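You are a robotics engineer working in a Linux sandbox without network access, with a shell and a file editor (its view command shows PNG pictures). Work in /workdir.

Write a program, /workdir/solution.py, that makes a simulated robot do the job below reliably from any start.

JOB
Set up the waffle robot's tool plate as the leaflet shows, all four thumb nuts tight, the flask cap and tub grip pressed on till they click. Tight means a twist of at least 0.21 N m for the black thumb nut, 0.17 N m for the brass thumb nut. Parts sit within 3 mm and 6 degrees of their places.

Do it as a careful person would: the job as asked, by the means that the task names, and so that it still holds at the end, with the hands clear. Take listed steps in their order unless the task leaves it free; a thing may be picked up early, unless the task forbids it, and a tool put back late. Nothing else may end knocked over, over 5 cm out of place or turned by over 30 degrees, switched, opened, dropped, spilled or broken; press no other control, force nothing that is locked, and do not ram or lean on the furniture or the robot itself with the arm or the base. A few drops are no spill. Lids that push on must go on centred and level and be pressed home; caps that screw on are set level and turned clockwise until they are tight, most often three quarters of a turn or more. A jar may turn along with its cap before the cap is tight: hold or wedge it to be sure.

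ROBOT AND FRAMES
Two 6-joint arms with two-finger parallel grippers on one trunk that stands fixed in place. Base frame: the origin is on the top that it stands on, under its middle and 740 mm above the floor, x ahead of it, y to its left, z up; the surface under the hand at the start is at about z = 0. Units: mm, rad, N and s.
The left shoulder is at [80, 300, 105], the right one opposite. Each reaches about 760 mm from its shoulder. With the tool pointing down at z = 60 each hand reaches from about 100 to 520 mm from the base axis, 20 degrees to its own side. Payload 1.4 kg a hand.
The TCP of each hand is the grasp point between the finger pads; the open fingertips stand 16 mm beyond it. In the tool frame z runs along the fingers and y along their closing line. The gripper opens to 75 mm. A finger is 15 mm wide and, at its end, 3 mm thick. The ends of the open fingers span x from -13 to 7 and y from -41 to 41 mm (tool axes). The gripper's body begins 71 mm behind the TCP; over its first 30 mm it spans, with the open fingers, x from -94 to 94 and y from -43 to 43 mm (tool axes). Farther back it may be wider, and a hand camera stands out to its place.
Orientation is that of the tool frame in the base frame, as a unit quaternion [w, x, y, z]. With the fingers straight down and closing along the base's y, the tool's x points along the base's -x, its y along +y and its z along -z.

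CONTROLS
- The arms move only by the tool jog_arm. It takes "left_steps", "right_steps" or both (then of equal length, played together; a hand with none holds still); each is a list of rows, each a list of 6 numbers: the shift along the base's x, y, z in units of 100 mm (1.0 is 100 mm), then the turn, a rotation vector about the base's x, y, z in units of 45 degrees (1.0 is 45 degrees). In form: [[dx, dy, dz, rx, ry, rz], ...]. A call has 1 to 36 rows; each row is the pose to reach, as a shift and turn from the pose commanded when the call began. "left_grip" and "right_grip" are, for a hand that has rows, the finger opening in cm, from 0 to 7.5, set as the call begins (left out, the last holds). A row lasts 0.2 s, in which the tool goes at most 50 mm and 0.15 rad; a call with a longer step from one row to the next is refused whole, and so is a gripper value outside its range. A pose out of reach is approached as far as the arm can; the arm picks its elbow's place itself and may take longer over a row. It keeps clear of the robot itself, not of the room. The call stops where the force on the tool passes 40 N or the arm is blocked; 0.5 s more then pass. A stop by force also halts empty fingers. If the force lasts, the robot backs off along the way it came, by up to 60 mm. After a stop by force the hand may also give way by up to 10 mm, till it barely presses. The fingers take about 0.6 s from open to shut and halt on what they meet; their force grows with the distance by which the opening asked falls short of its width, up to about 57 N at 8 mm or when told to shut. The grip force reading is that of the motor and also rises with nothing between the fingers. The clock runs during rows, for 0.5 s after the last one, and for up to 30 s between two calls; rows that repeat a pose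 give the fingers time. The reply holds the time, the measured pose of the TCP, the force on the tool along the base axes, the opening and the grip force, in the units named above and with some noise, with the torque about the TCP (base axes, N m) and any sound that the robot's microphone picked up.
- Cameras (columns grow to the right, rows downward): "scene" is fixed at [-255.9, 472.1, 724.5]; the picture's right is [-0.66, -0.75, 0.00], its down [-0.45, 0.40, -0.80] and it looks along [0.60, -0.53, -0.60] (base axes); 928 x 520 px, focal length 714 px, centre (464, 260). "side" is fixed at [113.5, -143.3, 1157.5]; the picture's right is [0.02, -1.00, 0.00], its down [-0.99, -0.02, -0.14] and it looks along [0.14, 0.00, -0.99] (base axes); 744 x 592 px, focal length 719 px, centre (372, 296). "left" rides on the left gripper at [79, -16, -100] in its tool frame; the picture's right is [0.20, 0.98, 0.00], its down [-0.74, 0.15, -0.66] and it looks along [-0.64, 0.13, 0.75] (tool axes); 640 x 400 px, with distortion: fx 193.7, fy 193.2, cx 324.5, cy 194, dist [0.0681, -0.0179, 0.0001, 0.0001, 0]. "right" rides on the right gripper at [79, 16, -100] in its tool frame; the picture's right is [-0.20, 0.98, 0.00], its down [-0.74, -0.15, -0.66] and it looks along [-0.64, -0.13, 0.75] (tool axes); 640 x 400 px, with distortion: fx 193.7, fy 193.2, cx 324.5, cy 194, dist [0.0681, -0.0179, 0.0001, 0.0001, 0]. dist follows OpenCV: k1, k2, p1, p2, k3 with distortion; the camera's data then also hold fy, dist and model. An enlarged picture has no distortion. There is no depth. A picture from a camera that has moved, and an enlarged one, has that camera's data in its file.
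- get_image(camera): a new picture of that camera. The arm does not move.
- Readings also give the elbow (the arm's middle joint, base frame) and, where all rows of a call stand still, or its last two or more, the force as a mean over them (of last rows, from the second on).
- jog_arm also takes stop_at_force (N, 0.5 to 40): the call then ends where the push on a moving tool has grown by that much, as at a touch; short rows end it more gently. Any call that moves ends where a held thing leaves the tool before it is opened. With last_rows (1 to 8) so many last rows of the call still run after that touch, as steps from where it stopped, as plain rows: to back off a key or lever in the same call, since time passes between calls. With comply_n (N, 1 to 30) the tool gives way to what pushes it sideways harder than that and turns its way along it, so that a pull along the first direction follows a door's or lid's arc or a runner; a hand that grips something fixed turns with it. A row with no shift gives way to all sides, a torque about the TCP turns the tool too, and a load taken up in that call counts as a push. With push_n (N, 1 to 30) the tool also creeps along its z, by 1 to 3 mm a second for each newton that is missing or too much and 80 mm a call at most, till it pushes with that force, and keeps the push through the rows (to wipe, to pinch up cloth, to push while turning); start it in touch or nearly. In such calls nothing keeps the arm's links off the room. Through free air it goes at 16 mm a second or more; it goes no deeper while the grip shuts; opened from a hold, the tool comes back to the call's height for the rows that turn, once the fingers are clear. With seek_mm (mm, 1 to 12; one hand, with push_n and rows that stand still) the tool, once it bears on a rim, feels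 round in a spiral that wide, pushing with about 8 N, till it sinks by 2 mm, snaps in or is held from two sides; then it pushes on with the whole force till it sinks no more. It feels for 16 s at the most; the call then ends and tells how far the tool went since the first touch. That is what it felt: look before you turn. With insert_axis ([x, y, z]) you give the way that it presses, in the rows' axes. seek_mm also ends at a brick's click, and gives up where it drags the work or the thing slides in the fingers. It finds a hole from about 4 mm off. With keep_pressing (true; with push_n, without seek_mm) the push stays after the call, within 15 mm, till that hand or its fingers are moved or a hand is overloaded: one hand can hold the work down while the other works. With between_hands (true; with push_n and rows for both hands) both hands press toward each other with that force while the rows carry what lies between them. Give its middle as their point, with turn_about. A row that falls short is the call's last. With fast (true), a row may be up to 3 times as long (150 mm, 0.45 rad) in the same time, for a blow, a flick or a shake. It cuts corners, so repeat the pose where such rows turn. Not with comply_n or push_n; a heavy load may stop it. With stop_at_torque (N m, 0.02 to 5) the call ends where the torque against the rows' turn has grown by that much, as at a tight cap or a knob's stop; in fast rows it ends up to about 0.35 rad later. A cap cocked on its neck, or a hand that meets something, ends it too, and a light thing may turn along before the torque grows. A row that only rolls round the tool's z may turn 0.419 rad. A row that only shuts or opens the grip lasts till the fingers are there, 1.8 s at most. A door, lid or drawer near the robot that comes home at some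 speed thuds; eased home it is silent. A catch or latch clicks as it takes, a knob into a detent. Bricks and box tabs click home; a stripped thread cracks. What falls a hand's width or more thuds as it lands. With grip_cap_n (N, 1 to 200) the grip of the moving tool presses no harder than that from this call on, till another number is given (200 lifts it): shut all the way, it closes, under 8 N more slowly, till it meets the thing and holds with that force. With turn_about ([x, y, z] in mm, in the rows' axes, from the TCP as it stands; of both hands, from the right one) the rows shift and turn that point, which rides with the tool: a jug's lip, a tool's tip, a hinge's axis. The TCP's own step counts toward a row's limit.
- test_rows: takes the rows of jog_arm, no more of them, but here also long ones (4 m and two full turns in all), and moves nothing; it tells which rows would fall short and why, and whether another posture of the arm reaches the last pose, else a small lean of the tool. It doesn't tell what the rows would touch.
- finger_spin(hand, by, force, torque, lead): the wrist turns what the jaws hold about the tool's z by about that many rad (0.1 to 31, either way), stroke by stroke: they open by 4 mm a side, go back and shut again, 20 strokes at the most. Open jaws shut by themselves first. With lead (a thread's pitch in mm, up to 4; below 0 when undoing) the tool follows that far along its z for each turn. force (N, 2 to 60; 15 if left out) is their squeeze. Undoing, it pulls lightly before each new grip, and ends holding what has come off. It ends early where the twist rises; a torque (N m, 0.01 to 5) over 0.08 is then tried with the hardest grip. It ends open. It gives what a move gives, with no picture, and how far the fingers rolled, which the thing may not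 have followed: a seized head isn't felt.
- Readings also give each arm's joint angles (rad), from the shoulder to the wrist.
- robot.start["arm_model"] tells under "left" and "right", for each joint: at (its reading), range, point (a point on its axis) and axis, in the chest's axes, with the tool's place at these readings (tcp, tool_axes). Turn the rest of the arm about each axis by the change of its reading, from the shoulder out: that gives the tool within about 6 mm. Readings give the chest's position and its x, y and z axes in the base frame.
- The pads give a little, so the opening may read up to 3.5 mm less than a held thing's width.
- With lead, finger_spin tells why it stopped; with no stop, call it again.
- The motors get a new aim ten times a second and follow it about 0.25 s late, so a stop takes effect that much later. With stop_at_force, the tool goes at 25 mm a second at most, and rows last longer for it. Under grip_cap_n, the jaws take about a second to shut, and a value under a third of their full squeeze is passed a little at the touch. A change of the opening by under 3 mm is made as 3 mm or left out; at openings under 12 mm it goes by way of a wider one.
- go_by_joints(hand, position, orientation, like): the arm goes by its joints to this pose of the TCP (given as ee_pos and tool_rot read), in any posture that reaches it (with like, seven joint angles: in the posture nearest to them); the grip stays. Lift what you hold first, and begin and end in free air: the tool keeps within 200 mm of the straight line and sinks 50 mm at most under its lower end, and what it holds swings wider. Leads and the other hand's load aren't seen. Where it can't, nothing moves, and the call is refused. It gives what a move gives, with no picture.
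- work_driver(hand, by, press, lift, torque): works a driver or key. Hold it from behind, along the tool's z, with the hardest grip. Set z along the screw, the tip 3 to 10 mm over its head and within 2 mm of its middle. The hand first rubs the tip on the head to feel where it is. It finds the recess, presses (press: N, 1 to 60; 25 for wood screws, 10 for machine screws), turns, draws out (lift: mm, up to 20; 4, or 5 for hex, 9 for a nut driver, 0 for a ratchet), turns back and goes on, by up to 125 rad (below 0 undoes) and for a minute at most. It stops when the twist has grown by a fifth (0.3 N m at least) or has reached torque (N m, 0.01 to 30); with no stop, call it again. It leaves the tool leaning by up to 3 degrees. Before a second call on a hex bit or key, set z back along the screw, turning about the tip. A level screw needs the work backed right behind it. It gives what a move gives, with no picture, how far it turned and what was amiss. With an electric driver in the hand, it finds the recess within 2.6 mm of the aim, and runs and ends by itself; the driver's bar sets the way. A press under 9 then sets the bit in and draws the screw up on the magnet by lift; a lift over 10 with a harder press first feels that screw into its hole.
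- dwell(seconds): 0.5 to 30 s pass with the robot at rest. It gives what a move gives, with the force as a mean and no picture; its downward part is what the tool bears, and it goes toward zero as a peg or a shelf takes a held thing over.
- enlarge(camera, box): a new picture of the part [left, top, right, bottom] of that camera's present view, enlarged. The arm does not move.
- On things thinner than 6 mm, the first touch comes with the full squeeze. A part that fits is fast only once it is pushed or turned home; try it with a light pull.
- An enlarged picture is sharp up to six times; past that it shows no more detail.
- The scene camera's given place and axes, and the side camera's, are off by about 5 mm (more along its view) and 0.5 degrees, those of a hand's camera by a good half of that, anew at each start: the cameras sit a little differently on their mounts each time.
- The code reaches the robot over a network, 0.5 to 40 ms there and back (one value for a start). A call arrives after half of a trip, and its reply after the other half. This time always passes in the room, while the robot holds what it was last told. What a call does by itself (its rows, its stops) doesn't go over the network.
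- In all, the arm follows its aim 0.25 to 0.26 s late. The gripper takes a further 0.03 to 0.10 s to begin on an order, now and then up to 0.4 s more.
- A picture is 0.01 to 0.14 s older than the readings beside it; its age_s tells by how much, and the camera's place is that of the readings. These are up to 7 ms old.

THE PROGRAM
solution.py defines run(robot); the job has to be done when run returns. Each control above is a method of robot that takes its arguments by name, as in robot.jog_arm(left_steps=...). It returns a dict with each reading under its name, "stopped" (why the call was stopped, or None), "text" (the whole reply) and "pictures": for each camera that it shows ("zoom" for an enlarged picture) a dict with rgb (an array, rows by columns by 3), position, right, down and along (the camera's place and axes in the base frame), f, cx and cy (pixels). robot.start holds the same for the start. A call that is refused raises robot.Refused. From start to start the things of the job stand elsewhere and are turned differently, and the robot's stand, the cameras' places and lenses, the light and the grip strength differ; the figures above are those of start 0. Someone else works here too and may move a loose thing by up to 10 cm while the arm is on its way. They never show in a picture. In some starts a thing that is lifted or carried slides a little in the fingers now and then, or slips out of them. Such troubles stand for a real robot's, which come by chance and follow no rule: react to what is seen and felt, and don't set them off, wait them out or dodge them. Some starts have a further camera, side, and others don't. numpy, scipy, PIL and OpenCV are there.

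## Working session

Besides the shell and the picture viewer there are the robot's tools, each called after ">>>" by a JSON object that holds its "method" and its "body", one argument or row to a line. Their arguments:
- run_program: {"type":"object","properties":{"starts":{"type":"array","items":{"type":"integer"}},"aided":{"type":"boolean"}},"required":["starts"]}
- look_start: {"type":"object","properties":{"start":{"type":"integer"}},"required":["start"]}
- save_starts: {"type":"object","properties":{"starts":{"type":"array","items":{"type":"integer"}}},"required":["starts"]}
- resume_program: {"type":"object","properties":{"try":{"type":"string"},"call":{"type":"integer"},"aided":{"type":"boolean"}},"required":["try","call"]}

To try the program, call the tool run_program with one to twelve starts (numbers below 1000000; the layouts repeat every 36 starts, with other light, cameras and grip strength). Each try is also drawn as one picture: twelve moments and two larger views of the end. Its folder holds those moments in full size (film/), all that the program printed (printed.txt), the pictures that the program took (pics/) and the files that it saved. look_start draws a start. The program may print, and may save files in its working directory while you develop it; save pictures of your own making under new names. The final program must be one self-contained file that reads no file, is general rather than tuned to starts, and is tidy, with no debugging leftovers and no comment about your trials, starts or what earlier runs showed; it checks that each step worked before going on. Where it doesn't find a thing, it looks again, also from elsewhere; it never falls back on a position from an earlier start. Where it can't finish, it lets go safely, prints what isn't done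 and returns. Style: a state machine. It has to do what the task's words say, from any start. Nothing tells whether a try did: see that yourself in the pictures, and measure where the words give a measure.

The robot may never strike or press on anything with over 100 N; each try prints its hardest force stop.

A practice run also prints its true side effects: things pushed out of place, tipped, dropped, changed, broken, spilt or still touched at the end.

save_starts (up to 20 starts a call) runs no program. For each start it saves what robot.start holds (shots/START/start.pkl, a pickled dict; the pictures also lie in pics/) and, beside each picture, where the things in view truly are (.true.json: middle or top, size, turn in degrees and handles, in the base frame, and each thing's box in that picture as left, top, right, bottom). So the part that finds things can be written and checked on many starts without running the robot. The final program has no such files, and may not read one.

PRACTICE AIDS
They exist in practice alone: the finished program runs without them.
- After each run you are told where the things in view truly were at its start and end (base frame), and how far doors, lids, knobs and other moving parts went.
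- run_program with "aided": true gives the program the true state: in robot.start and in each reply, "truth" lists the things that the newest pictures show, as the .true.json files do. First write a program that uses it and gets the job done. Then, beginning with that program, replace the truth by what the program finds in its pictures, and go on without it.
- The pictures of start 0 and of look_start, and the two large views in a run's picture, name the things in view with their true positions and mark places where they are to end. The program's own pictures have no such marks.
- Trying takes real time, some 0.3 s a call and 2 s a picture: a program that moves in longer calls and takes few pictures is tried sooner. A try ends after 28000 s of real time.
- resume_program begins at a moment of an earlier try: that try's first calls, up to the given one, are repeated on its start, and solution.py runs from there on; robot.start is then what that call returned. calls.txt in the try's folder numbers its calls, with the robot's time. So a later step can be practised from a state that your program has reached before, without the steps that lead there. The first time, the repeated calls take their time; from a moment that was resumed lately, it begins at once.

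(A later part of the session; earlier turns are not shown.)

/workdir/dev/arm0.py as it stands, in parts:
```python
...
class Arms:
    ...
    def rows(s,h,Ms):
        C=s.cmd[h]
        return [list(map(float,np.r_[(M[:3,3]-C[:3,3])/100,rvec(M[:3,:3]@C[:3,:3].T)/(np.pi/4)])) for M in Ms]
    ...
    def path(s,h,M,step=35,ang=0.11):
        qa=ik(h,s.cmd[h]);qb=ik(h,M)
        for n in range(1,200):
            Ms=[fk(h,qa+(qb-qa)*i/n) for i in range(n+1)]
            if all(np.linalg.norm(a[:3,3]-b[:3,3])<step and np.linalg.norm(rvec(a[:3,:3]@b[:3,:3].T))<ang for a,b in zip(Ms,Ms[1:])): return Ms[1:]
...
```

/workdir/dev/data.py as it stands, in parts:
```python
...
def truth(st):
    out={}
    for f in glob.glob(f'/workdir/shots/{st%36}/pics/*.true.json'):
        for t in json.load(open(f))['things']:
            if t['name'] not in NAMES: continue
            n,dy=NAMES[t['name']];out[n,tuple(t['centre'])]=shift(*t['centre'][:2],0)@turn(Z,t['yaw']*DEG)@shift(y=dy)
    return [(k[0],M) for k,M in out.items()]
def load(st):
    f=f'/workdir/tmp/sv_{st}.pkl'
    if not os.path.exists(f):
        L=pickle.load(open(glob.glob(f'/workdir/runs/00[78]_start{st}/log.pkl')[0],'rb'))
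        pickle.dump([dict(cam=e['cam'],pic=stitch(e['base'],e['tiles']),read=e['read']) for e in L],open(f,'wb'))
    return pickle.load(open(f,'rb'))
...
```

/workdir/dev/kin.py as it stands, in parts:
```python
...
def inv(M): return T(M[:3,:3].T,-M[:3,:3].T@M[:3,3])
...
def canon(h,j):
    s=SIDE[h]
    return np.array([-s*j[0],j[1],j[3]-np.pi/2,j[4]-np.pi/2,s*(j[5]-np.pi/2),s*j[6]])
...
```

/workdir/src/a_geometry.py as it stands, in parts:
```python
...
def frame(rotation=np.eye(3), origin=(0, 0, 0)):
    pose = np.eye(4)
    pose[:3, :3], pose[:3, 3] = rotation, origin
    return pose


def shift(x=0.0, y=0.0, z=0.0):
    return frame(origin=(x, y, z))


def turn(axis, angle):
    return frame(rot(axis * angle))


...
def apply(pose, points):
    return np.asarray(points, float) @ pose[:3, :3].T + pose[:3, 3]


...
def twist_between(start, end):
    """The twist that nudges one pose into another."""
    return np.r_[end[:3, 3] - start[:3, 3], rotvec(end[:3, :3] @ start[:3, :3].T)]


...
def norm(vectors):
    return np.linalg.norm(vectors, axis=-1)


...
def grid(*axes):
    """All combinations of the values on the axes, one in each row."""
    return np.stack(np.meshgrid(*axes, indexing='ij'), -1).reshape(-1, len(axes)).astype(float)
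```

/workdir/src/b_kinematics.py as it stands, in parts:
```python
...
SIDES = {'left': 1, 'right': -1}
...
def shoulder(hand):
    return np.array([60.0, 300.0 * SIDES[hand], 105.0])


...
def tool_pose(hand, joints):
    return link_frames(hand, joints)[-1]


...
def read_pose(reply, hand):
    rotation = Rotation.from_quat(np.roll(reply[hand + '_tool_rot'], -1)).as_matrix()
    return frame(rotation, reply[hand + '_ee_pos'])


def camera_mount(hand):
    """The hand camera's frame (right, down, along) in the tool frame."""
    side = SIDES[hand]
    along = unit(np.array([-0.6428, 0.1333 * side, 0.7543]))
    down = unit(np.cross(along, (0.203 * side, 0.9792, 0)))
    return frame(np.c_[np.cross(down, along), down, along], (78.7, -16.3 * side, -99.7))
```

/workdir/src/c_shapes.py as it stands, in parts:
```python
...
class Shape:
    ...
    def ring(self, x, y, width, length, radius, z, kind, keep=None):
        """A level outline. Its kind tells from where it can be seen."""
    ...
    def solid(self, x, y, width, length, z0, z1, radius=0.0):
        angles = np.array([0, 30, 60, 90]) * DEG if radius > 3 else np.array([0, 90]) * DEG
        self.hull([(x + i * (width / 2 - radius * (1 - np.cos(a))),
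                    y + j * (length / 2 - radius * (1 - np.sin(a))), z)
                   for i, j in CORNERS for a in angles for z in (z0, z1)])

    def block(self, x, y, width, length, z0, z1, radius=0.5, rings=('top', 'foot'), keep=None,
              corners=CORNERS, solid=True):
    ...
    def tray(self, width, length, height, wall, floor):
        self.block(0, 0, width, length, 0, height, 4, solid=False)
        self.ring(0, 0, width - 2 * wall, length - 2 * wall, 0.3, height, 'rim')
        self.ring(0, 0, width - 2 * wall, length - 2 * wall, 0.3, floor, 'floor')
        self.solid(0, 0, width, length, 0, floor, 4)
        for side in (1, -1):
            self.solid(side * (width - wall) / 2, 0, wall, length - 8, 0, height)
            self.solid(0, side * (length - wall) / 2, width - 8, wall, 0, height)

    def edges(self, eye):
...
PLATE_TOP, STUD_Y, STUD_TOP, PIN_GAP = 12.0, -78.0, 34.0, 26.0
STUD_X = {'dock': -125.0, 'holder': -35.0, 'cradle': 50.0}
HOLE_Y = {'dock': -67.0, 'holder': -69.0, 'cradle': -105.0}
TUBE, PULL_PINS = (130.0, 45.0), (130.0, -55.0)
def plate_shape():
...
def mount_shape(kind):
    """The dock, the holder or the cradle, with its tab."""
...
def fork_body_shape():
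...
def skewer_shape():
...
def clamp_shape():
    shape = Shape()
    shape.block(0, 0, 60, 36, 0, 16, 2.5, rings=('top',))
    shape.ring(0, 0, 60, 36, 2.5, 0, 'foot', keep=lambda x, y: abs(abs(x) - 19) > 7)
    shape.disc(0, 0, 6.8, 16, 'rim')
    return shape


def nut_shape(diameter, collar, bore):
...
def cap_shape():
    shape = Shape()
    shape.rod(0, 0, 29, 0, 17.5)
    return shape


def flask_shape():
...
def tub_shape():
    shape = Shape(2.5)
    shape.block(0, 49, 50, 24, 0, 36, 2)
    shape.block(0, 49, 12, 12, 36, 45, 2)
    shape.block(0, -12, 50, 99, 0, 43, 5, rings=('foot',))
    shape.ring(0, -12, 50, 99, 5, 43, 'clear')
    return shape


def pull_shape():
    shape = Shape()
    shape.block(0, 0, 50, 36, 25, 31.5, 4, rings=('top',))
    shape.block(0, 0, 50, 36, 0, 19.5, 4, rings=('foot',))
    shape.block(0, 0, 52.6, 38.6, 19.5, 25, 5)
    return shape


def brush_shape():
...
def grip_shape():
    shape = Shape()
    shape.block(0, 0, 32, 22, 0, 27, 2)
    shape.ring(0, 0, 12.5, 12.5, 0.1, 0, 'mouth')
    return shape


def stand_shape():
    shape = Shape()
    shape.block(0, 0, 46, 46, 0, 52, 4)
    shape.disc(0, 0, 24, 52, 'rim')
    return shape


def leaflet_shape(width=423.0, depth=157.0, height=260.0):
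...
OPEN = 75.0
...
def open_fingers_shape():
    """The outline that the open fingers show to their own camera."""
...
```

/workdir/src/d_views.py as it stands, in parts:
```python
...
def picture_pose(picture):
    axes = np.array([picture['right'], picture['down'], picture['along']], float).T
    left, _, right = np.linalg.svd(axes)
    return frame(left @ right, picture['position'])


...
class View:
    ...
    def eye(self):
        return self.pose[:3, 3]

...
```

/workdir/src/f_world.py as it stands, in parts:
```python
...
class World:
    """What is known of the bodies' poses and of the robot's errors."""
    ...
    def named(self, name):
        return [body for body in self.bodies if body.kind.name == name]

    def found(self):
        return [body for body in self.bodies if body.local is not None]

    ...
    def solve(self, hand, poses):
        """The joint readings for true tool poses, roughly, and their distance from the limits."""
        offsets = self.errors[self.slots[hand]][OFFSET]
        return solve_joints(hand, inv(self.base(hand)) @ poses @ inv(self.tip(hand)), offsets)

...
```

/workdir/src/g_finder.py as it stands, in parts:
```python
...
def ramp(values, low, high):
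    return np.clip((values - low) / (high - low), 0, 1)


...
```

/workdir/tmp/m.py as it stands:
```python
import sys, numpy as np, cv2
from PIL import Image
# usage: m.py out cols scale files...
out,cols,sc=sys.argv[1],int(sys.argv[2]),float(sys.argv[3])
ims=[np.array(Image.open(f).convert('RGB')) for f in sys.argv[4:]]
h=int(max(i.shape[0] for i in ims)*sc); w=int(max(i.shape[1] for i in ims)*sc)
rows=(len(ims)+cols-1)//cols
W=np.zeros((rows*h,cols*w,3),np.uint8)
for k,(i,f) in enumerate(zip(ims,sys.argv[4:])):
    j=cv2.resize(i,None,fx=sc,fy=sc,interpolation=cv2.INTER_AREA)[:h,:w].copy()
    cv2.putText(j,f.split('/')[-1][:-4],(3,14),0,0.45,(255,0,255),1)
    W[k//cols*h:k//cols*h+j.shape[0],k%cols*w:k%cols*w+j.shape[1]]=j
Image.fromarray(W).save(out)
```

```bash
cd /workdir; cat > src/e_parts.py <<'E'
from d_views import *

# ------------------------------------------------------------------------------------- parts

UPRIGHT = np.eye(4)


@dataclass
class Pinch:
    """A place where two faces of a part can be taken between the fingers."""
    centre: tuple
    axis: np.ndarray
    width: float
    depth: float  # how far the fingertips best reach beyond the centre
    cost: float = 0.0


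@dataclass(eq=False)
class Kind:
    name: str
    shape: Shape
    colour: str = 'grey'
    core: tuple = ()  # width, length, bottom and top of the plain piece by which it is spotted
    pinches: tuple = ()
    count: int = 1
    folds: int = 1  # how many times it looks the same in a turn; 0 if it is round
    fixed: bool = False
    support: float = 0.5  # the share of its edges that a picture must show
    tips: tuple = ((X, 0),)  # the ways it may lie on the table, the usual one first

    @property
    def freedom(self):
        return np.array([1, 1, 1, 1, 1, 1 if self.folds else 0.01])

    @property
    def rests(self):
        tipped = [turn(axis, degrees * DEG) for axis, degrees in self.tips]
        corners = np.vstack(self.shape.solids)
        return [shift(z=-apply(each, corners)[:, 2].min()) @ each for each in tipped]

    @property
    def symmetries(self):
        count = self.folds or 24
        return np.array([turn(Z, 2 * np.pi * i / count) for i in range(count)])


def tab_pinch(kind):
    return Pinch((0, HOLE_Y[kind] + 11, 6), X, 30, 4)


KINDS = {kind.name: kind for kind in (
    Kind('plate', plate_shape(), 'grey', (350, 200, 0, 12), fixed=True),
    Kind('leaflet', leaflet_shape(), fixed=True),
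    Kind('stand', stand_shape(), 'grey', (46, 46, 0, 52), folds=4, fixed=True),
    Kind('cradle', mount_shape('cradle'), 'blue', (58, 130, 0, 16),
         (Pinch((0, -45, 9), X, 58, 6), Pinch((0, -10, 9), X, 58, 6, 1),
          Pinch((0, 40, 9), X, 58, 6, 4), tab_pinch('cradle'))),
    Kind('holder', mount_shape('holder'), 'red', (58, 58, 0, 36),
         (tab_pinch('holder'), Pinch((0, -5, 22), X, 58, 10, 0.5), Pinch((0, 0, 24), Y, 58, 9, 2))),
    Kind('dock', mount_shape('dock'), 'black', (70, 54, 0, 12),
         (tab_pinch('dock'), Pinch((25, 0, 7), Y, 54, 4, 3), Pinch((-25, 0, 7), Y, 54, 4, 3))),
    Kind('nut', nut_shape(28, 19, 8.7), 'black', (28, 28, 5, 16), (Pinch((0, 0, 10.5), X, 28, 7),),
         count=3, folds=0),
    Kind('body', fork_body_shape(), 'grey', (60, 44, 0, 16),
         (Pinch((0, 0, 13), X, 60, 3.5), Pinch((0, 0, 13), Y, 44, 3.5), Pinch((0, 0, 8), X, 60, 5),
          Pinch((0, 0, 8), Y, 44, 5)), folds=2),
    Kind('skewer', skewer_shape(), 'white', (12, 36, 0, 12),
         (Pinch((0, 0, 9.5), X, 12, 2), Pinch((0, 9, 9.5), X, 12, 2), Pinch((0, -9, 9.5), X, 12, 2, 0.5),
          Pinch((0, 0, 7), X, 12, 4), Pinch((0, 0, 11), Y, 36, 2, 4)), count=2),
    Kind('clamp', clamp_shape(), 'grey', (60, 36, 0, 16),
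         (Pinch((0, 0, 9), X, 60, 6), Pinch((0, 0, 9), Y, 36, 6)), folds=2),
    Kind('brass', nut_shape(24, 18, 6.6), 'yellow', (24, 24, 5, 16), (Pinch((0, 0, 10.5), X, 24, 7),),
         folds=0),
    Kind('tub', tub_shape(), 'white', (50, 122, 0, 36),
         (Pinch((0, 10, 30), X, 50, 12), Pinch((0, 47, 26), X, 50, 10), Pinch((0, -30, 30), X, 50, 12, 2)),
         support=0.45),
    Kind('flask', flask_shape(), 'white', (46, 46, 14, 26), (Pinch((0, 0, 68), X, 21, 12),), folds=0,
         support=0.45),
    Kind('grip', grip_shape(), 'grey', (32, 22, 0, 27),
         (Pinch((0, 0, 13.5), X, 32, 8), Pinch((0, 0, 13.5), X, 32, 2, 1), Pinch((0, 0, 13.5), Y, 22, 8),
          Pinch((0, 0, 13.5), Z, 27, 6, 1)), folds=2, tips=((X, 90), (X, 0))),
    Kind('cap', cap_shape(), 'yellow', (29, 29, 0, 18), (Pinch((0, 0, 10), X, 29, 7),), folds=0),
    Kind('brush', brush_shape(), 'green', (30, 30, 48, 72), (Pinch((0, 0, 61), X, 30, 9),), folds=0),
    Kind('pull', pull_shape(), 'corded', (51, 37, 0, 32),
         (Pinch((0, 0, 18), Y, 37, 11), Pinch((0, 0, 18), X, 51, 11)), folds=2, support=0.45),
)}
OPEN_FINGERS = Kind('fingers', open_fingers_shape(), fixed=True, support=0.6)


@dataclass(eq=False)
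class Step:
    """One part's place in the leaflet."""
    label: str
    part: str
    base: str  # the part that it sits on
    seat: tuple  # where it ends, in that part's frame
    travel: float  # how far above its seat it first meets anything
    lead: float = 0.0  # the pitch of a nut's thread
    twist: float = 0.0  # at which a nut is tight (N m)
    clicks: bool = False


def leaflet_steps():
    names = {'cradle': 'tub cradle', 'holder': 'flask holder', 'dock': 'fork dock'}
    for part, name in names.items():
        yield Step(name, part, 'plate', (STUD_X[part], STUD_Y - HOLE_Y[part], PLATE_TOP), 22)
    for part, name in names.items():
        yield Step(f'black nut of the {name}', 'nut', 'plate', (STUD_X[part], STUD_Y, 22), 12, 1.25, 0.21)
    yield Step('fork body', 'body', 'dock', (0, 0, 4), 8)
    yield Step('left skewer', 'skewer', 'body', (-19, 0, 10), 6)
    yield Step('right skewer', 'skewer', 'body', (19, 0, 10), 6)
    yield Step('fork clamp', 'clamp', 'body', (0, 0, 19.5), 25.5)
    yield Step('brass nut', 'brass', 'body', (0, 0, 35.5), 9.5, 1.0, 0.17)
    yield Step('batter tub', 'tub', 'cradle', (0, 0, 4), 12)
    yield Step('flask', 'flask', 'holder', (0, 0, 4), 32)
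    yield Step('tub grip', 'grip', 'tub', (0, 49, 36), 9, clicks=True)
    yield Step('flask cap', 'cap', 'flask', (0, 0, 78), 14, clicks=True)
    yield Step('oil brush', 'brush', 'plate', (*TUBE, 16), 48)
    yield Step('pull block', 'pull', 'plate', (*PULL_PINS, PLATE_TOP), 14)
E
cat > src/h_planner.py <<'E'
from g_finder import *

# ----------------------------------------------------------------------------------- planner

FINGER_PROFILE = np.array([(15.8, -6, 2.7), (0, -20, 5.5), (-12, -30, 7.6), (-24, -40, 12.5),
                           (-33, -50, 16), (-54, -60, 25)])  # z, back edge, thickness


def finger_points():
    """Points on a finger whose pad is at y = 0."""
    levels = np.r_[np.arange(15.8, -13, -4.0), np.arange(-18, -55, -6.0)]
    back, thick = (np.interp(-levels, -FINGER_PROFILE[:, 0], FINGER_PROFILE[:, i]) for i in (1, 2))
    points = [(x, y, z) for z, rear, out in zip(levels, back, thick)
              for x, y in ((6, 0), (6, out), (-4, out), ((rear - 4) / 2, out), (rear, out / 2), (rear, 0))]
    return np.array(points + [(1, 0, 15.8), (1, 2.7, 15.8)])


FINGER_POINTS = finger_points()
BODY_POINTS = np.vstack([
    grid(np.linspace(-93, 8, 7), np.linspace(-48, 48, 7), [-62]),
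    grid([-93], np.linspace(-42, 42, 7), [-49]), grid([-72], np.linspace(-42, 42, 7), [-44]),
    grid([25, 45, 65], [-20, 0, 20], [-100]), grid([76, 92], np.linspace(-32, 32, 5), [-95]),
    grid([104], np.linspace(-32, 32, 5), [-115]),
    [(-44 + r * np.cos(a), r * np.sin(a), z) for a in np.arange(16) * np.pi / 8
     for r, z in ((45, -100), (95, -140))]])


def fingers_at(opening):
    points = FINGER_POINTS + Y * opening / 2
    return np.r_[points, points * (1, -1, 1)]


def outline_points(shape):
    """Points on a shape that stand for it when its way is checked."""
    return np.r_[shape.creases[::4, :3], shape.flanks[::2, :3], np.vstack(shape.solids)]


class Terrain:
    """The height of everything on the table, widened by a narrow and by a broad margin."""
    CORNER, SIZE = np.array([-400.0, -1000.0]), (1300, 2000)

    def __init__(self, things, room=True):
        heights = np.zeros(self.SIZE, np.float32)
        if room:
            heights[int(770 - self.CORNER[0]):] = 600
            for x, y, radius, height in ((0, 0, 58, 75), (-25, 0, 45, 600), (60, 300, 52, 190),
                                         (60, -300, 52, 190)):
                cv2.circle(heights, self._cells(np.array([x, y]))[::-1].tolist(), radius, height, -1)
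            for side in (1, -1):
                (x0, y0), (x1, y1) = self._cells(np.array([(15, 300 * side - 105), (105, 300 * side + 105)]))
                np.maximum(heights[x0:x1, y0:y1], 14, out=heights[x0:x1, y0:y1])
        for shape, pose in things:
            for corners, planes in zip(shape.solids, shape.planes):
                self._add(heights, apply(pose, corners), planes @ inv(pose))
        self.bare = heights
        self.narrow, self.broad = (
            cv2.dilate(heights, cv2.getStructuringElement(cv2.MORPH_ELLIPSE, (size, size)))
            for size in (5, 19))

    def _cells(self, points):
        cells = (points[..., :2] + (0.5 - self.CORNER).astype(np.float32)).astype(np.int32)
        return np.clip(cells, 0, np.array(self.SIZE, np.int32) - 1)

    def _add(self, heights, corners, planes):
        cells = self._cells(corners)
        low, high = cells.min(0), cells.max(0) + 1
        inside = np.zeros(high - low, np.uint8)
        cv2.fillConvexPoly(inside, cv2.convexHull(cells[:, ::-1] - low[::-1]), 1)
        x, y = (np.arange(a, b) + offset for a, b, offset in zip(low, high, self.CORNER))
        top = np.full(inside.shape, corners[:, 2].max())
        for a, b, c, d in planes[planes[:, 2] > 0.3]:
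            top = np.minimum(top, -(a * x[:, None] + b * y + d) / c)
        patch = heights[low[0]:high[0], low[1]:high[1]]
        np.maximum(patch, top * inside, out=patch, casting='unsafe')

    def under(self, heights, poses, points):
        """Points that ride with each of the poses: their own heights and those beneath them."""
        placed = (np.c_[points, np.ones(len(points))].astype(np.float32)
                  @ np.swapaxes(poses[..., :3, :], -1, -2).astype(np.float32))
        cells = self._cells(placed)
        return placed[..., 2], heights[cells[..., 0], cells[..., 1]]

    def gap(self, heights, poses, points):
        return np.subtract(*self.under(heights, poses, points)).min(-1)

    def admits(self, tools, openings):
        """Whether the hand can come straight down to these poses."""
        free = self.gap(self.broad, tools, BODY_POINTS) > 4
        for opening in np.unique(openings):
            chosen = free & (openings == opening)
            free[chosen] = self.gap(self.narrow, tools[chosen], fingers_at(opening)) > 1.1
        return free


def terrain_of(world, but=()):
    return Terrain([(body.kind.shape, body.local) for body in world.found()
                    if not body.hand and body not in but])


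@dataclass
class Move:
    """One pick and the placing that follows it."""
    hand: str
    grasp: np.ndarray  # the tool's pose in the part's frame
    width: float
    twin: np.ndarray  # the symmetry by which the part is taken
    target: np.ndarray  # where the part is set down
    final: bool
    cost: float


def approach_opening(width):
    return np.minimum(width + 14, OPEN)


def release_opening(width):
    return width + 5


class Grasps:
    """All the ways to hold one kind of part."""

    def __init__(self, kind):
        self.kind, rows = kind, []
        for pinch, side, angle, less in itertools.product(kind.pinches, (1, -1), range(0, 360, 10),
                                                          (0, 2, 4)):
            closing = pinch.axis * side
            along = rot(closing * angle * DEG) @ (Y if closing[2] else -Z)
            origin = pinch.centre + along * (pinch.depth - less - FINGER_PROFILE[0, 0])
            if side > 0 or kind.folds == 1:
                rows.append((frame(np.c_[np.cross(closing, along), closing, along], origin),
                             pinch.width, pinch.cost + 0.3 * less))
        self.tools, self.widths, self.costs = map(np.array, zip(*rows))
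        self._clear = {}

    def clear_of_part(self, pose):
        """Which grasps come from above and past the part itself, as it lies at a pose."""
        up = pose[2, :3]
        key = tuple(np.round(up * 4) + 0.0)
        if key not in self._clear:
            level = frame(pose[:3, :3], (0, 0, 100))
            tools, terrain = level @ self.tools, Terrain([(self.kind.shape, level)], room=False)
            clear = (tools[:, 2, 2] < -np.cos(62 * DEG)) & (abs(tools[:, 2, 1]) < 0.25)
            for openings in (approach_opening(self.widths), self.widths + 8):
                clear[clear] = terrain.admits(tools[clear], openings[clear])
            self._clear[key] = clear
        return self._clear[key]

    def rate(self, world, terrain, poses, rise, openings, spare=1.5 * DEG):
        """What it costs each hand to use each grasp at each pose: [pose, hand, grasp]."""
        costs = np.full((len(poses), 2, len(self.tools)), np.inf)
        at, grasp = np.nonzero([self.clear_of_part(pose) for pose in poses])
        tools = poses[at] @ self.tools[grasp]
        tilt = np.arccos(np.clip(-tools[:, 2, 2], -1, 1))
        own = self.costs[grasp] + 2.5 * tilt ** 2 + 0.3 * tilt
        spares = np.array([np.minimum(*(world.solve(hand, shift(z=height) @ tools)[1]
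                                        for height in (0, rise))) for hand in SIDES])
        inner = np.array([norm(tools[:, :2, 3] - shoulder(hand)[:2]) for hand in SIDES])
        usable = spares > spare
        tried = usable.any(0)
        tried[tried] = terrain.admits(tools[tried], openings[grasp[tried]])
        for i in range(2):
            good = usable[i] & tried
            strain = 2 * np.exp(-spares[i, good] / (4 * DEG)) + 3 * ramp(inner[i, good], 190, 110)
            costs[at[good], i, grasp[good]] = own[good] + strain
        return costs


def stopovers(kind, terrain, count):
    """Free places on the table or the plate where a part can be set down and taken anew."""
    random = np.random.default_rng(0)
    points = outline_points(kind.shape)
    for rest in kind.rests:
        draws = random.uniform((130, -480, -np.pi), (480, 480, np.pi), (12 * count, 3))
        draws[::2, 1] /= 3
        middle = apply(rest, kind.shape.middle)
        poses = np.array([shift(x, y) @ turn(Z, yaw) @ shift(*-middle[:2]) @ rest for x, y, yaw in draws])
        floor = terrain.under(terrain.bare, poses, points)[1].min(1)
        ceiling = terrain.under(terrain.broad, poses, points)[1].max(1)
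        poses[:, 2, 3] += floor
        yield from poses[(ceiling - floor < 1) & ((floor < 1) | (abs(floor - PLATE_TOP) < 1))][:count]


REGRASP_COST = 5.0


def plan_move(world, body, step, goal, grasps, count=120):
    """The first move of the cheapest way to bring a body to its goal, or None."""
    kind, terrain = body.kind, terrain_of(world, but=[body])
    twins, wide = kind.symmetries, approach_opening(grasps.widths)
    picks = grasps.rate(world, terrain, body.local @ twins, 10, wide)
    ends = grasps.rate(world, terrain, goal @ twins, step.travel + 8, release_opening(grasps.widths),
                       3 * DEG)
    tilt = np.arccos(np.clip(-grasps.tools[:, 2, 2], -1, 1))
    ends += np.where(tilt > DEG, np.inf, 0) if step.lead else 4 * tilt ** 2
    targets, placings = goal @ twins, ends
    if not np.isfinite(picks).any() or not np.isfinite(ends).any():
        return None
    if (picks.min(0) + ends.min(0)).min() > picks.min() + ends.min() + REGRASP_COST:
        stops = np.array(list(stopovers(kind, terrain, count if kind.folds else count // 8)))
        turned = (stops[:, None] @ twins).reshape(-1, 4, 4)
        stays = grasps.rate(world, terrain, turned, 15, wide, 4 * DEG)
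        targets = np.r_[targets, turned]
        for _ in range(3):
            onward = (stays + placings.min(0)).reshape(len(stops), -1).min(1) + REGRASP_COST
            onward += 0.05 * stops[:, 2, 3]
            placings = np.r_[ends, stays + np.repeat(onward, len(twins))[:, None, None]]
    totals = picks + placings.min(0)
    twin, hand, grasp = np.unravel_index(totals.argmin(), totals.shape)
    if not np.isfinite(totals.min()):
        return None
    target = placings[:, hand, grasp].argmin()
    return Move(list(SIDES)[hand], grasps.tools[grasp], grasps.widths[grasp], twins[twin],
                targets[target], target < len(twins), totals.min())
E
cat > tmp/p.py <<'E'
import sys; sys.path.insert(0,'/workdir/dev')
from data import *
from h_planner import *
PY=[-150,150,-250,-150,-250,-150,50,250,-250,-150,-150,-150,-150,150]
GR=[(476,-342),(684,-79),(446,-361),(490,-314),(551,-334),(439,-50),(624,-186),(442,373),(517,-488),(464,-142),(550,-458),(536,-398),(449,-265),(455,268)]
G={n:Grasps(k) for n,k in KINDS.items() if k.pinches}
for st in map(int,sys.argv[1:]):
    w=World([],{h:np.zeros(6) for h in SIDES})
    for n,M in truth(st): [b for b in w.named(n) if b.local is None][0].local=M
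    P=shift(315,PY[st])@turn(Z,-np.pi/2);w.named('plate')[0].local=P
    w.named('stand')[0].local=shift(495,PY[st]-300);w.named('leaflet')[0].local=P@shift(-30,265)
    w.named('grip')[0].local=shift(*GR[st])@turn(Z,st*1.)@shift(y=13.5)@KINDS['grip'].rests[0]
    t=time.time();out=[]
    for s in leaflet_steps():
        goal=w.named(s.base)[0].local@shift(*s.seat)
        b=[b for b in w.named(s.part) if not b.fitted][0];txt=s.part+':'
        for i in range(5):
            m=plan_move(w,b,s,goal,G[s.part])
            if m is None: txt+='NONE(%d,%d)'%tuple(b.local[:2,3]);break
            T=b.local@m.twin@m.grasp;T2=m.target@m.grasp
            tl=lambda T:round(np.degrees(np.arcsin(-T[2,0])))
            txt+='%s%d/%d'%(m.hand[0],m.width,tl(T))+('>%d'%tl(T2) if tl(T2)!=tl(T) else '')+','
            b.local=m.target
            if m.final: break
        b.local=goal;b.fitted=True;out.append(txt[:-1])
    print(st,round(time.time()-t),' '.join(out),flush=True)
E
OMP_NUM_THREADS=1 python3 tmp/p.py 0 1 2 3 4 5 6 > tmp/pa.txt 2>&1 & OMP_NUM_THREADS=1 python3 tmp/p.py 7 8 9 10 11 12 13 > tmp/pb.txt 2>&1; wait; cat tmp/pa.txt tmp/pb.txt
```

```text
0 3 cradle:r58/0,r58/0 holder:l30/10 dock:l30/0 nut:l28/0,r28/0 nut:r28/0 nut:r28/-10,l28/0 body:r44/-10 skewer:l12/0 skewer:l12/0 clamp:l36/0 brass:r24/0 tub:r50/0 flask:r21/30 grip:r32/0,r32/50>-40,r22/0 cap:r29/0 brush:r30/20 pull:r51/10
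1 2 cradle:l30/0 holder:l58/0 dock:l30/0 nut:l28/0 nut:l28/0 nut:r28/30,l28/0 body:l44/0 skewer:l12/10,l12/0 skewer:l12/0,l12/0 clamp:l36/0 brass:l24/0 tub:r50/20 flask:l21/30 grip:NONE(672,-71 cap:l29/0 brush:l30/-10 pull:r51/10
2 2 cradle:r58/0 holder:r30/10 dock:r30/0 nut:l28/0,r28/0 nut:r28/0 nut:r28/0 body:l60/-10 skewer:r12/30 skewer:r12/0 clamp:l36/20 brass:r24/0 tub:NONE(530,-637 flask:r21/0 grip:r32/0,l32/50>-40,r32/0 cap:r29/0 brush:r30/0 pull:r51/10
3 2 cradle:r30/0 holder:l30/10 dock:l30/0 nut:r28/-20,r28/0 nut:r28/0 nut:r28/0 body:l60/0 skewer:l12/0 skewer:l12/0 clamp:l60/0 brass:r24/-10,r24/0 tub:r50/0 flask:r21/-10 grip:r32/0,r32/50>-40,r22/0 cap:r29/0 brush:r30/0 pull:r51/10
4 3 cradle:r58/0 holder:r58/30 dock:r30/0 nut:l28/0,r28/0 nut:r28/0 nut:r28/0 body:r60/0 skewer:r12/30 skewer:l12/0,r12/0 clamp:r60/0 brass:r24/0 tub:r50/0,r50/0 flask:r21/-20 grip:r32/30,l32/50>-40,r32/0 cap:r29/0 brush:r30/0 pull:NONE(614,-548
5 2 cradle:r58/0 holder:l30/0 dock:l30/0 nut:r28/0 nut:r28/0 nut:r28/-10,l28/0 body:l60/0 skewer:l12/0 skewer:l12/-20 clamp:l60/0 brass:r24/0 tub:r50/0 flask:r21/-30 grip:r32/10,r32/50>-40,r32/0 cap:r29/0 brush:r30/-10 pull:r51/10
6 1 cradle:l30/0 holder:l58/0 dock:l30/-10 nut:l28/0 nut:l28/0 nut:l28/0 body:l44/0 skewer:l12/20 skewer:l12/0 clamp:l60/10 brass:r24/0,l24/0 tub:r50/0 flask:r21/-10 grip:NONE(627,-173 cap:l29/0 brush:r30/0 pull:r51/10
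7 3 cradle:l30/0 holder:l58/-10 dock:l30/0,l30/0 nut:l28/0 nut:r28/40,l28/0 nut:l28/0 body:l44/0 skewer:l12/0 skewer:l12/20 clamp:l36/-20 brass:l24/0 tub:l50/10 flask:l21/0 grip:l32/0,r32/50>-40,l32/0 cap:l29/0 brush:l30/-20 pull:r51/0
8 2 cradle:r58/0 holder:r30/10 dock:r30/0 nut:l28/0,r28/0 nut:r28/0 nut:r28/0 body:l44/20 skewer:r36/0 skewer:l12/-10 clamp:r36/0 brass:r24/0 tub:r50/0 flask:r21/30 grip:r27/20,l32/50>-40,r32/0 cap:r29/0 brush:r30/0 pull:r37/0
9 2 cradle:r58/0 holder:l30/10 dock:l30/0 nut:r28/10,r28/0 nut:r28/0 nut:r28/0 body:l60/0 skewer:r36/30,r12/0 skewer:l12/0 clamp:l60/0 brass:r24/0 tub:r50/0 flask:r21/0 grip:r32/0,r32/50>-40,r22/0 cap:r29/0 brush:r30/0 pull:r51/10
10 1 cradle:r30/0 holder:l30/0 dock:l30/0 nut:r28/0 nut:r28/0 nut:l28/0 body:r60/0 skewer:l12/0 skewer:l12/0 clamp:l60/0 brass:r24/0 tub:r50/0 flask:r21/-10 grip:NONE(557,-469 cap:r29/0 brush:r30/0 pull:r37/0
11 2 cradle:r58/0 holder:l30/10 dock:l30/0 nut:r28/0 nut:r28/0 nut:l28/-20,l28/0 body:l44/0 skewer:l12/0 skewer:l12/0,r12/0 clamp:r60/0 brass:r24/0 tub:r50/0 flask:r21/0 grip:r32/10,r32/50>-40,r22/0 cap:r29/0 brush:r30/0 pull:r51/20
12 2 cradle:r30/0 holder:l30/10 dock:r30/0 nut:l28/10,r28/0 nut:r28/0 nut:r28/0 body:l44/20 skewer:l12/-20 skewer:l12/-20 clamp:l60/0 brass:r24/0 tub:r50/0 flask:r21/40 grip:r32/0,r32/50>-40,r22/0 cap:r29/0 brush:r30/0 pull:r51/20
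13 2 cradle:l58/0 holder:l58/0 dock:l30/0 nut:l28/-20,l28/0 nut:l28/0 nut:l28/0 body:l60/0 skewer:l12/0 skewer:l12/0 clamp:l36/0 brass:l24/0 tub:r50/30 flask:r21/40 grip:l32/0,r32/50>-40,l32/0 cap:l29/20 brush:l30/-10 pull:r51/10
```

```bash
cd /workdir; python3 - <<'E'
import sys; sys.path.insert(0,'/workdir/dev')
from data import *
for st in range(0,20,2):
    S=pickle.load(open(f'shots/{st}/start.pkl','rb'))
    print(st,[twist_between(camera_mount(h),inv(read_pose(S,h))@picture_pose(S['pictures'][h]))*[1,1,1,57,57,57] for h in SIDES],[round(S['pictures'][h]['f'],1) for h in SIDES],list(S['pictures']), S['pictures']['scene']['position'])
print({k:v for k,v in S.items() if k not in('pictures','arm_model','text')}); print({k:v for k,v in S['pictures']['left'].items() if k!='rgb'})
E
python3 - <<'E'
import re
p='/workdir/src/c_shapes.py';s=open(p).read()
s=s.replace("""    shape.block(0, -12, 50, 99, 0, 43, 5, rings=('foot',))
    shape.ring(0, -12, 50, 99, 5, 43, 'clear')
""","""    shape.block(0, -12, 50, 99, 0, 43, 5, rings=('foot',), solid=False)
    shape.ring(0, -12, 50, 99, 5, 43, 'clear')
    shape.walls(-12, 50, 99, 43, 2.5, 2.5)
""")
s=s.replace("""        self.solid(0, 0, width, length, 0, floor, 4)
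        for side in (1, -1):
            self.solid(side * (width - wall) / 2, 0, wall, length - 8, 0, height)
            self.solid(0, side * (length - wall) / 2, width - 8, wall, 0, height)
""","""        self.walls(0, width, length, height, wall, floor)

    def walls(self, y, width, length, height, wall, floor):
        self.solid(0, y, width, length, 0, floor, 4)
        for side in (1, -1):
            self.solid(side * (width - wall) / 2, y, wall, length - 5, 0, height)
            self.solid(0, y + side * (length - wall) / 2, width - 5, wall, 0, height)
""")
open(p,'w').write(s)
p='/workdir/src/e_parts.py';s=open(p).read()
s=s.replace("Pinch((0, -30, 30), X, 50, 12, 2)),","Pinch((0, -30, 30), X, 50, 12, 2),\n          Pinch((0, 48, 28), Y, 26, 6, 4)),")
open(p,'w').write(s)
p='/workdir/src/h_planner.py';s=open(p).read()
s=s.replace("""                             pinch.width, pinch.cost + 0.3 * less))
        self.tools, self.widths, self.costs = map(np.array, zip(*rows))
""","""                             (*pinch.centre, 1), pinch.width, pinch.cost + 0.3 * less))
        self.tools, self.centres, self.widths, self.costs = map(np.array, zip(*rows))
""")
s=s.replace("""    def rate(self, world, terrain, poses, rise, openings, spare=1.5 * DEG):""","""    def rate(self, world, terrain, poses, rise, openings, spare=1.5 * DEG, skew=0.0):""")
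s=s.replace("""        tools = poses[at] @ self.tools[grasp]
        tilt""","""        tools = skewed(poses[at] @ self.tools[grasp], poses[at] @ self.centres[grasp, :, None], skew)
        tilt""")
s=s.replace("""    width: float
    twin: np.ndarray  # the symmetry by which the part is taken
    target: np.ndarray  # where the part is set down
    final: bool
    cost: float


def approach_opening(width):
    return np.minimum(width + 14, OPEN)
""","""    centre: np.ndarray
    width: float
    twin: np.ndarray  # the symmetry by which the part is taken
    skew: float  # by how much the fingers meet it askew
    target: np.ndarray  # where the part is set down
    final: bool


def skewed(tools, centres, skew):
    \"\"\"Tool poses turned about upright axes through the centres (columns).\"\"\"
    turned = turn(Z, skew) @ tools
    turned[..., 3:] += centres - turn(Z, skew) @ centres
    return turned


def approach_opening(width, skew=0.0):
    return np.minimum(width + 14 + 50 * abs(skew), OPEN)
""")
a=s.index("def plan_move")
s=s[:a]+'''def plan_move(world, body, step, goal, grasps, count=120):
    """The first move of the cheapest way to bring a body to its goal, or None."""
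    kind, terrain = body.kind, terrain_of(world, but=[body])
    twins, skew = kind.symmetries, 0.0
    picks = grasps.rate(world, terrain, body.local @ twins, 10, approach_opening(grasps.widths))
    if not np.isfinite(picks).any():
        around = terrain_of(world)
        for skew in np.array([10, -10, 20, -20, 30, -30, 40, -40]) * DEG:
            picks = grasps.rate(world, around, body.local @ twins, 5,
                                approach_opening(grasps.widths, skew), 0.5 * DEG, skew)
            if np.isfinite(picks).any():
                break
    ends = grasps.rate(world, terrain, goal @ twins, step.travel + 8, release_opening(grasps.widths),
                       3 * DEG)
    tilt = np.arccos(np.clip(-grasps.tools[:, 2, 2], -1, 1))
    ends += np.where(tilt > DEG, np.inf, 0) if step.lead else 4 * tilt ** 2
    targets, placings = goal @ twins, ends
    if not np.isfinite(picks).any() or not np.isfinite(ends).any():
        return None
    if skew or (picks.min(0) + ends.min(0)).min() > picks.min() + ends.min() + REGRASP_COST:
        stops = np.array(list(stopovers(kind, terrain, count if kind.folds else count // 8)))
        turned = (stops[:, None] @ twins).reshape(-1, 4, 4)
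        stays = grasps.rate(world, terrain, turned, 15, approach_opening(grasps.widths), 4 * DEG)
        targets = np.r_[targets, turned]
        for _ in range(3):
            onward = (stays + placings.min(0)).reshape(len(stops), -1).min(1) + REGRASP_COST
            onward += 0.05 * stops[:, 2, 3]
            placings = np.r_[ends, stays + np.repeat(onward, len(twins))[:, None, None]]
        if skew:
            placings[:len(twins)] = np.inf
    totals = picks + placings.min(0)
    if not np.isfinite(totals).any():
        return None
    twin, hand, grasp = np.unravel_index(totals.argmin(), totals.shape)
    target = placings[:, hand, grasp].argmin()
    return Move(list(SIDES)[hand], grasps.tools[grasp], grasps.centres[grasp], grasps.widths[grasp],
                twins[twin], skew, targets[target], target < len(twins))
'''
open(p,'w').write(s)
E
sed -i "s/+('>%d'%tl(T2) if tl(T2)!=tl(T) else '')+','/+('>%d'%tl(T2) if tl(T2)!=tl(T) else '')+('s%d'%np.degrees(m.skew) if m.skew else '')+','/" tmp/p.py; python3 tmp/p.py 1 2 4 6 10 | tr ' ' '\n' | grep -E "^(tub|grip|pull)" | tr '\n' ' '
```

```text
0 [array([ 0.17, -1.18,  0.15, -0.1 , -0.02,  0.1 ]), array([-0.13,  0.21, -0.45,  0.01,  0.04,  0.12])] [193.7, 193.7] ['scene', 'right', 'left', 'side'] [-255.9  472.1  724.5]
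2 [array([-0.13,  1.02,  0.06, -0.04,  0.04, -0.01]), array([-0.25, -0.92,  0.1 , -0.08,  0.04, -0.09])] [193.7, 193.7] ['scene', 'right', 'left', 'side'] [ -168.2 -1007.4  1208.4]
4 [array([-1.1 ,  0.57, -0.17, -0.09,  0.05,  0.03]), array([ 0.53, -0.16,  0.14, -0.02,  0.08, -0.01])] [193.7, 193.7] ['scene', 'right', 'left', 'side'] [-416.6  325.4  710.6]
6 [array([ 0.53,  0.96, -0.32,  0.1 ,  0.03, -0.01]), array([-0.13, -0.12, -0.04,  0.13,  0.  , -0.06])] [193.7, 193.7] ['scene', 'right', 'left', 'side'] [132.5 626.5 993.2]
8 [array([0.76, 1.22, 0.18, 0.01, 0.03, 0.09]), array([-0.33, -0.32,  0.17,  0.08,  0.05, -0.01])] [193.7, 193.7] ['scene', 'right', 'left', 'side'] [-153.  -961.3 1202.3]
10 [array([-1.23, -0.59, -0.02, -0.01, -0.06, -0.08]), array([ 0.8 ,  0.32,  0.28,  0.02, -0.07, -0.1 ])] [193.7, 193.7] ['scene', 'right', 'left', 'side'] [-330.1  476.8  744.6]
12 [array([-1.1 , -0.13, -0.08, -0.12, -0.07,  0.  ]), array([ 0.1 ,  0.32, -0.17, -0.04, -0.06, -0.1 ])] [193.7, 193.7] ['scene', 'right', 'left', 'side'] [-61.8 353.2 985.5]
14 [array([ 0.96, -0.18,  0.07,  0.03,  0.02, -0.02]), array([-0.4 ,  0.23, -0.16,  0.1 ,  0.06, -0.  ])] [193.7, 193.7] ['scene', 'right', 'left', 'side'] [-208.   834.7 1037.3]
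16 [array([-0.73, -0.58,  0.19, -0.04,  0.02, -0.08]), array([ 0.44,  0.26, -0.17, -0.02,  0.07, -0.03])] [193.7, 193.7] ['scene', 'right', 'left', 'side'] [-198.3  407.5  857.7]
18 [array([ 0.31, -1.42,  0.01,  0.07,  0.02,  0.03]), array([-0.43,  0.68,  0.29,  0.15,  0.01, -0.07])] [193.7, 193.7] ['scene', 'right', 'left', 'side'] [-272.9  517.8  888.2]
{'stopped': None, 't': 0.0, 'left_ee_pos': [398.1, 297.5, 132.1], 'left_tool_rot': [0.001, -0.003, 1.0, -0.002], 'left_force': [-1.3, -0.4, -0.1], 'left_moment': [-0.01, 0.02, -0.02], 'left_finger_gap': 74.9, 'left_gripper_force': 0.0, 'left_joint angles': [0.003, 0.435, 0.0, 1.267, 1.44, 1.567, 0.01], 'left_elbow': [191.2, 298.8, 345.0], 'right_ee_pos': [398.7, -297.6, 131.2], 'right_tool_rot': [0.002, 0.002, 1.0, 0.003], 'right_force': [-0.9, 0.2, -0.7], 'right_moment': [0.02, 0.01, 0.02], 'right_finger_gap': 74.9, 'right_gripper_force': 0.1, 'right_joint angles': [0.003, 0.435, 0.0, 1.269, 1.435, 1.566, 0.007], 'right_elbow': [190.9, -299.0, 344.0], 'chest position': [0.1, -0.0, 105.1], 'chest axes': [[1.0, 0.0, 0.0], [0.0, 1.0, 0.0], [0.0, 0.0, 1.0]]}
{'position': array([319. , 279.7, 231.7]), 'right': array([-0.21,  0.98, -0.01]), 'down': array([0.74, 0.16, 0.66]), 'along': array([ 0.64,  0.13, -0.75]), 'f': 193.7, 'cx': 324.5, 'cy': 194.0, 'fy': 193.2, 'dist': array([ 0.07, -0.02,  0.  ,  0.  ,  0.  ]), 'model': 'radial', 'age_s': 0.12}
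tub:r50/20 grip:NONE(672,-71 pull:r51/10 tub:r50/30s10,r50/0 grip:r32/0,l32/50>-40,r32/0 pull:r51/10 tub:r50/0,r50/0 grip:r32/30,l32/50>-40,r32/0 pull:r51/40s-10,r51/10 tub:r50/0 grip:r32/50>-40s-10,r32/10 pull:r51/10 tub:r50/0 grip:r27/20s-20,r32/50>-40,r22/0 pull:r51/10 
```

```bash
cd /workdir; python3 - <<'E'
import sys; sys.path.insert(0,'/workdir/dev')
from data import *
for st in (4,8,10):
    S=pickle.load(open(f'shots/{st}/start.pkl','rb'));L=load(st)
    for h in SIDES:
        print(st,h,twist_between(camera_mount(h),inv(read_pose(S,h))@picture_pose(S['pictures'][h]))*[1,1,1,57,57,57])
        for e in L:
            if e['cam']==h: print('     ',twist_between(camera_mount(h),inv(read_pose(e['read'],h))@picture_pose(e['pic']))*[1,1,1,57,57,57])
print([repr(float(x)) for x in S['pictures']['left']['right']],[repr(float(x)) for x in S['pictures']['left']['position']])
print(S['text'][:1500])
E
```

```text
4 left [-1.1   0.57 -0.17 -0.09  0.05  0.03]
      [-1.01  0.82  0.29 -0.1   0.09  0.01]
      [-0.36  1.23  0.85 -0.01  0.05  0.  ]
      [ 0.99  0.89  0.59  0.09 -0.   -0.03]
      [-1.2  -0.63 -0.17 -0.08 -0.07 -0.04]
4 right [ 0.53 -0.16  0.14 -0.02  0.08 -0.01]
      [ 0.76 -0.16  0.35 -0.11  0.02 -0.01]
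      [ 0.07 -0.54 -0.52  0.02  0.15  0.09]
      [-0.37  0.8   0.11 -0.03 -0.11  0.  ]
      [ 0.08  0.52  0.23 -0.04 -0.01 -0.01]
8 left [0.76 1.22 0.18 0.01 0.03 0.09]
      [ 0.79  1.12 -0.44  0.07  0.11  0.07]
      [ 1.16 -0.1   0.35 -0.03 -0.    0.07]
      [ 0.68 -1.03 -0.08  0.05  0.04 -0.06]
      [-0.61  1.12 -0.6  -0.03 -0.    0.  ]
8 right [-0.33 -0.32  0.17  0.08  0.05 -0.01]
      [-0.09 -0.56  0.17  0.01  0.    0.  ]
      [-0.9  -0.15  0.02  0.    0.03  0.01]
      [ 0.42 -0.22  0.24 -0.05 -0.01 -0.02]
      [ 0.3  -0.07  0.41 -0.    0.01  0.08]
10 left [-1.23 -0.59 -0.02 -0.01 -0.06 -0.08]
      [-0.88 -0.19  0.49  0.04 -0.02 -0.01]
      [-1.24  0.63 -0.19 -0.01 -0.03  0.  ]
      [-0.57  1.04  0.4  -0.06  0.02  0.04]
      [-0.57 -0.82  0.34 -0.03 -0.09 -0.  ]
10 right [ 0.8   0.32  0.28  0.02 -0.07 -0.1 ]
      [ 0.7   0.03 -0.18 -0.1   0.06 -0.06]
      [ 0.09 -0.36  0.14 -0.01  0.01  0.01]
      [-0.45  0.25 -0.15 -0.04 -0.04 -0.02]
      [-0.22  0.43 -0.08 -0.02 -0.04  0.01]
['-0.2083', '0.9781', '-0.0075'] ['321.8', '280.5', '209.3']
t: 0.0
left_ee_pos: [400.0, 297.1, 110.1]
left_tool_rot: [0.004, -0.002, 1.0, -0.003]
left_force: [0.3, 0.4, -0.3]
left_moment: [-0.03, -0.04, 0.01]
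left_finger_gap: 74.9
left_gripper_force: 0.1
left_joint angles: [0.003, 0.429, 0.0, 1.36, 1.344, 1.564, 0.009]
left_elbow: [190.2, 299.0, 344.9]
right_ee_pos: [397.4, -297.8, 131.8]
right_tool_rot: [-0.002, 0.003, 1.0, 0.002]
right_force: [-0.2, -0.2, 0.5]
right_moment: [-0.01, -0.04, -0.01]
right_finger_gap: 74.9
right_gripper_force: 0.1
right_joint angles: [0.003, 0.435, 0.0, 1.267, 1.442, 1.567, 0.009]
right_elbow: [190.8, -299.0, 343.9]
chest position: [0.0, -0.1, 105.0]
chest axes: [[1.0, 0.0, 0.0], [0.0, 1.0, 0.0], [0.0, 0.0, 1.0]]
```

```bash
cd /workdir; sed -n 1,60p dev/kin.py | grep -n -A6 "def canon"; python3 - <<'E'
import sys; sys.path.insert(0,'/workdir/dev')
from data import *
import kin
for st in (4,8,10):
    S=pickle.load(open(f'shots/{st}/start.pkl','rb'));L=load(st)
    for h in SIDES:
        for r,p in [(S,S['pictures'][h])]+[(e['read'],e['pic']) for e in L if e['cam']==h]:
            J=tool_pose(h,kin.canon(h,r[h+'_joint angles']));C=picture_pose(p)@inv(camera_mount(h));R=read_pose(r,h)
            print(st,h[0],'cam-read',twist_between(R,C)*[1,1,1,57,57,57],'joints-read',twist_between(R,J)*[1,1,1,57,57,57])
E
```

```text
14:def canon(h,j):
15-    s=SIDE[h]
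16-    return np.array([-s*j[0],j[1],j[3]-np.pi/2,j[4]-np.pi/2,s*(j[5]-np.pi/2),s*j[6]])
17-def frames(h,q):
18-    M=T(Rz(q[0]),(60,300*SIDE[h],105)); F=[M]
19-    for R,p in ((Ry(q[1]),(20,0,0)),(Ry(q[2]),(0,0,264)),(Ry(q[3]),(245,0,60)),(Rx(q[4]),(0,0,-74)),(Rz(q[5]),(0,0,0)),(DOWN,(-44,0,-166.3))):
20-        M=M@T(R,p);F.append(M)
4 l cam-read [ 1.02  0.69  0.13  0.09  0.05 -0.03] joints-read [-0.29  0.49  0.34  0.07 -0.03 -0.  ]
4 l cam-read [ 1.01  0.9  -0.08  0.1   0.09  0.03] joints-read [ 0.1  -0.04 -0.15  0.05  0.04 -0.05]
4 l cam-read [ 1.24  0.78 -0.57  0.05  0.02  0.01] joints-read [-0.09  0.28 -0.13 -0.    0.    0.  ]
4 l cam-read [ 1.07  0.89 -0.01  0.    0.08  0.05] joints-read [-0.14 -0.08  0.11 -0.1   0.02  0.01]
4 l cam-read [ 0.98  1.   -0.05  0.09  0.06  0.03] joints-read [-0.27  0.06 -0.35  0.04  0.14  0.02]
4 r cam-read [-0.66 -0.11 -0.25  0.02  0.08  0.01] joints-read [-0.13  0.1  -0.05 -0.07  0.02  0.  ]
4 r cam-read [-0.6  -0.01 -0.65  0.1   0.03  0.05] joints-read [-0.07 -0.33 -0.2   0.03 -0.02 -0.08]
4 r cam-read [-0.82 -0.14  0.22  0.13  0.12 -0.04] joints-read [-0.11  0.09  0.    0.04  0.12 -0.06]
4 r cam-read [-0.89  0.33 -0.39  0.1   0.06  0.02] joints-read [-0.08  0.39 -0.31  0.01  0.03  0.07]
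4 r cam-read [-0.53  0.15 -0.36  0.03  0.03 -0.  ] joints-read [ 0.04  0.09 -0.34 -0.04  0.02  0.02]
8 l cam-read [-0.8   1.07 -0.24 -0.01  0.03 -0.09] joints-read [ 0.39 -0.04 -0.02  0.01 -0.09 -0.11]
8 l cam-read [-0.92  0.98 -0.07 -0.04  0.11 -0.09] joints-read [ 0.09  0.37  0.2   0.03  0.02 -0.01]
8 l cam-read [-0.73  0.95  0.02  0.02  0.01 -0.07] joints-read [-0.09  0.02 -0.1   0.01 -0.06  0.03]
8 l cam-read [-0.84  0.97 -0.03  0.03  0.02  0.08] joints-read [-0.19  0.23 -0.08  0.04  0.02  0.08]
8 l cam-read [-0.77  1.23  0.04  0.01  0.02 -0.01] joints-read [-0.01 -0.35 -0.1   0.01 -0.02 -0.05]
8 r cam-read [ 0.25 -0.44 -0.21 -0.08  0.05  0.01] joints-read [ 0.13 -0.39 -0.34 -0.07  0.08 -0.11]
8 r cam-read [ 0.19 -0.56 -0.13 -0.    0.   -0.01] joints-read [-0.46  0.11 -0.04  0.08 -0.   -0.03]
8 r cam-read [ 0.26 -0.72 -0.37  0.03  0.02 -0.  ] joints-read [ 0.1  -0.55 -0.36 -0.02  0.01 -0.05]
8 r cam-read [ 0.24 -0.4  -0.06 -0.    0.06  0.  ] joints-read [ 0.04 -0.09 -0.07  0.03  0.09  0.02]
8 r cam-read [-0.02 -0.53 -0.23 -0.01 -0.03 -0.08] joints-read [ 0.11 -0.23  0.1   0.   -0.08 -0.07]
10 l cam-read [ 1.31 -0.45  0.12  0.01 -0.06  0.08] joints-read [ 0.06  0.35 -0.15 -0.05 -0.03  0.11]
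10 l cam-read [ 1.   -0.31 -0.12 -0.04 -0.02 -0.01] joints-read [ 0.33  0.16  0.08 -0.09 -0.08  0.03]
10 l cam-read [ 1.24 -0.8  -0.02 -0.03 -0.02 -0.01] joints-read [-0.14 -0.3  -0.21 -0.08  0.02 -0.02]
10 l cam-read [ 1.07 -0.67 -0.25  0.03 -0.05 -0.06] joints-read [ 0.13  0.01  0.14 -0.   -0.14 -0.02]
10 l cam-read [ 1.04  0.2  -0.2   0.09 -0.02  0.02] joints-read [ 0.11  0.54 -0.12  0.06 -0.03  0.04]
10 r cam-read [-0.65  0.42 -0.18 -0.02 -0.07  0.1 ] joints-read [ 0.02 -0.16 -0.15 -0.01 -0.09 -0.  ]
10 r cam-read [-0.78  0.21 -0.21  0.06  0.06  0.09] joints-read [-0.03 -0.41  0.07 -0.01 -0.02  0.04]
10 r cam-read [-0.36  0.01 -0.21  0.02  0.   -0.01] joints-read [-0.14  0.2   0.4   0.07 -0.05  0.05]
10 r cam-read [-0.47  0.45 -0.09  0.02  0.05  0.01] joints-read [ 0.14  0.46 -0.44 -0.    0.13  0.01]
10 r cam-read [-0.22  0.49 -0.1   0.04 -0.01 -0.01] joints-read [ 0.31  0.1   0.44 -0.05 -0.08  0.03]
```

```bash
cd /workdir; for s in 1 2 4 7 8 13 15 17 19; do cp shots/$s/pics/000_scene.png tmp/s$s.png; done; python3 tmp/m.py tmp/a.png 3 0.6 tmp/s{1,2,4,7,8,13,15,17,19}.png; rm tmp/s[0-9]*.png tmp/o_*.png tmp/p[0-9]*.png tmp/scene_*.png tmp/side_*.png
```

```text
(no output)
```

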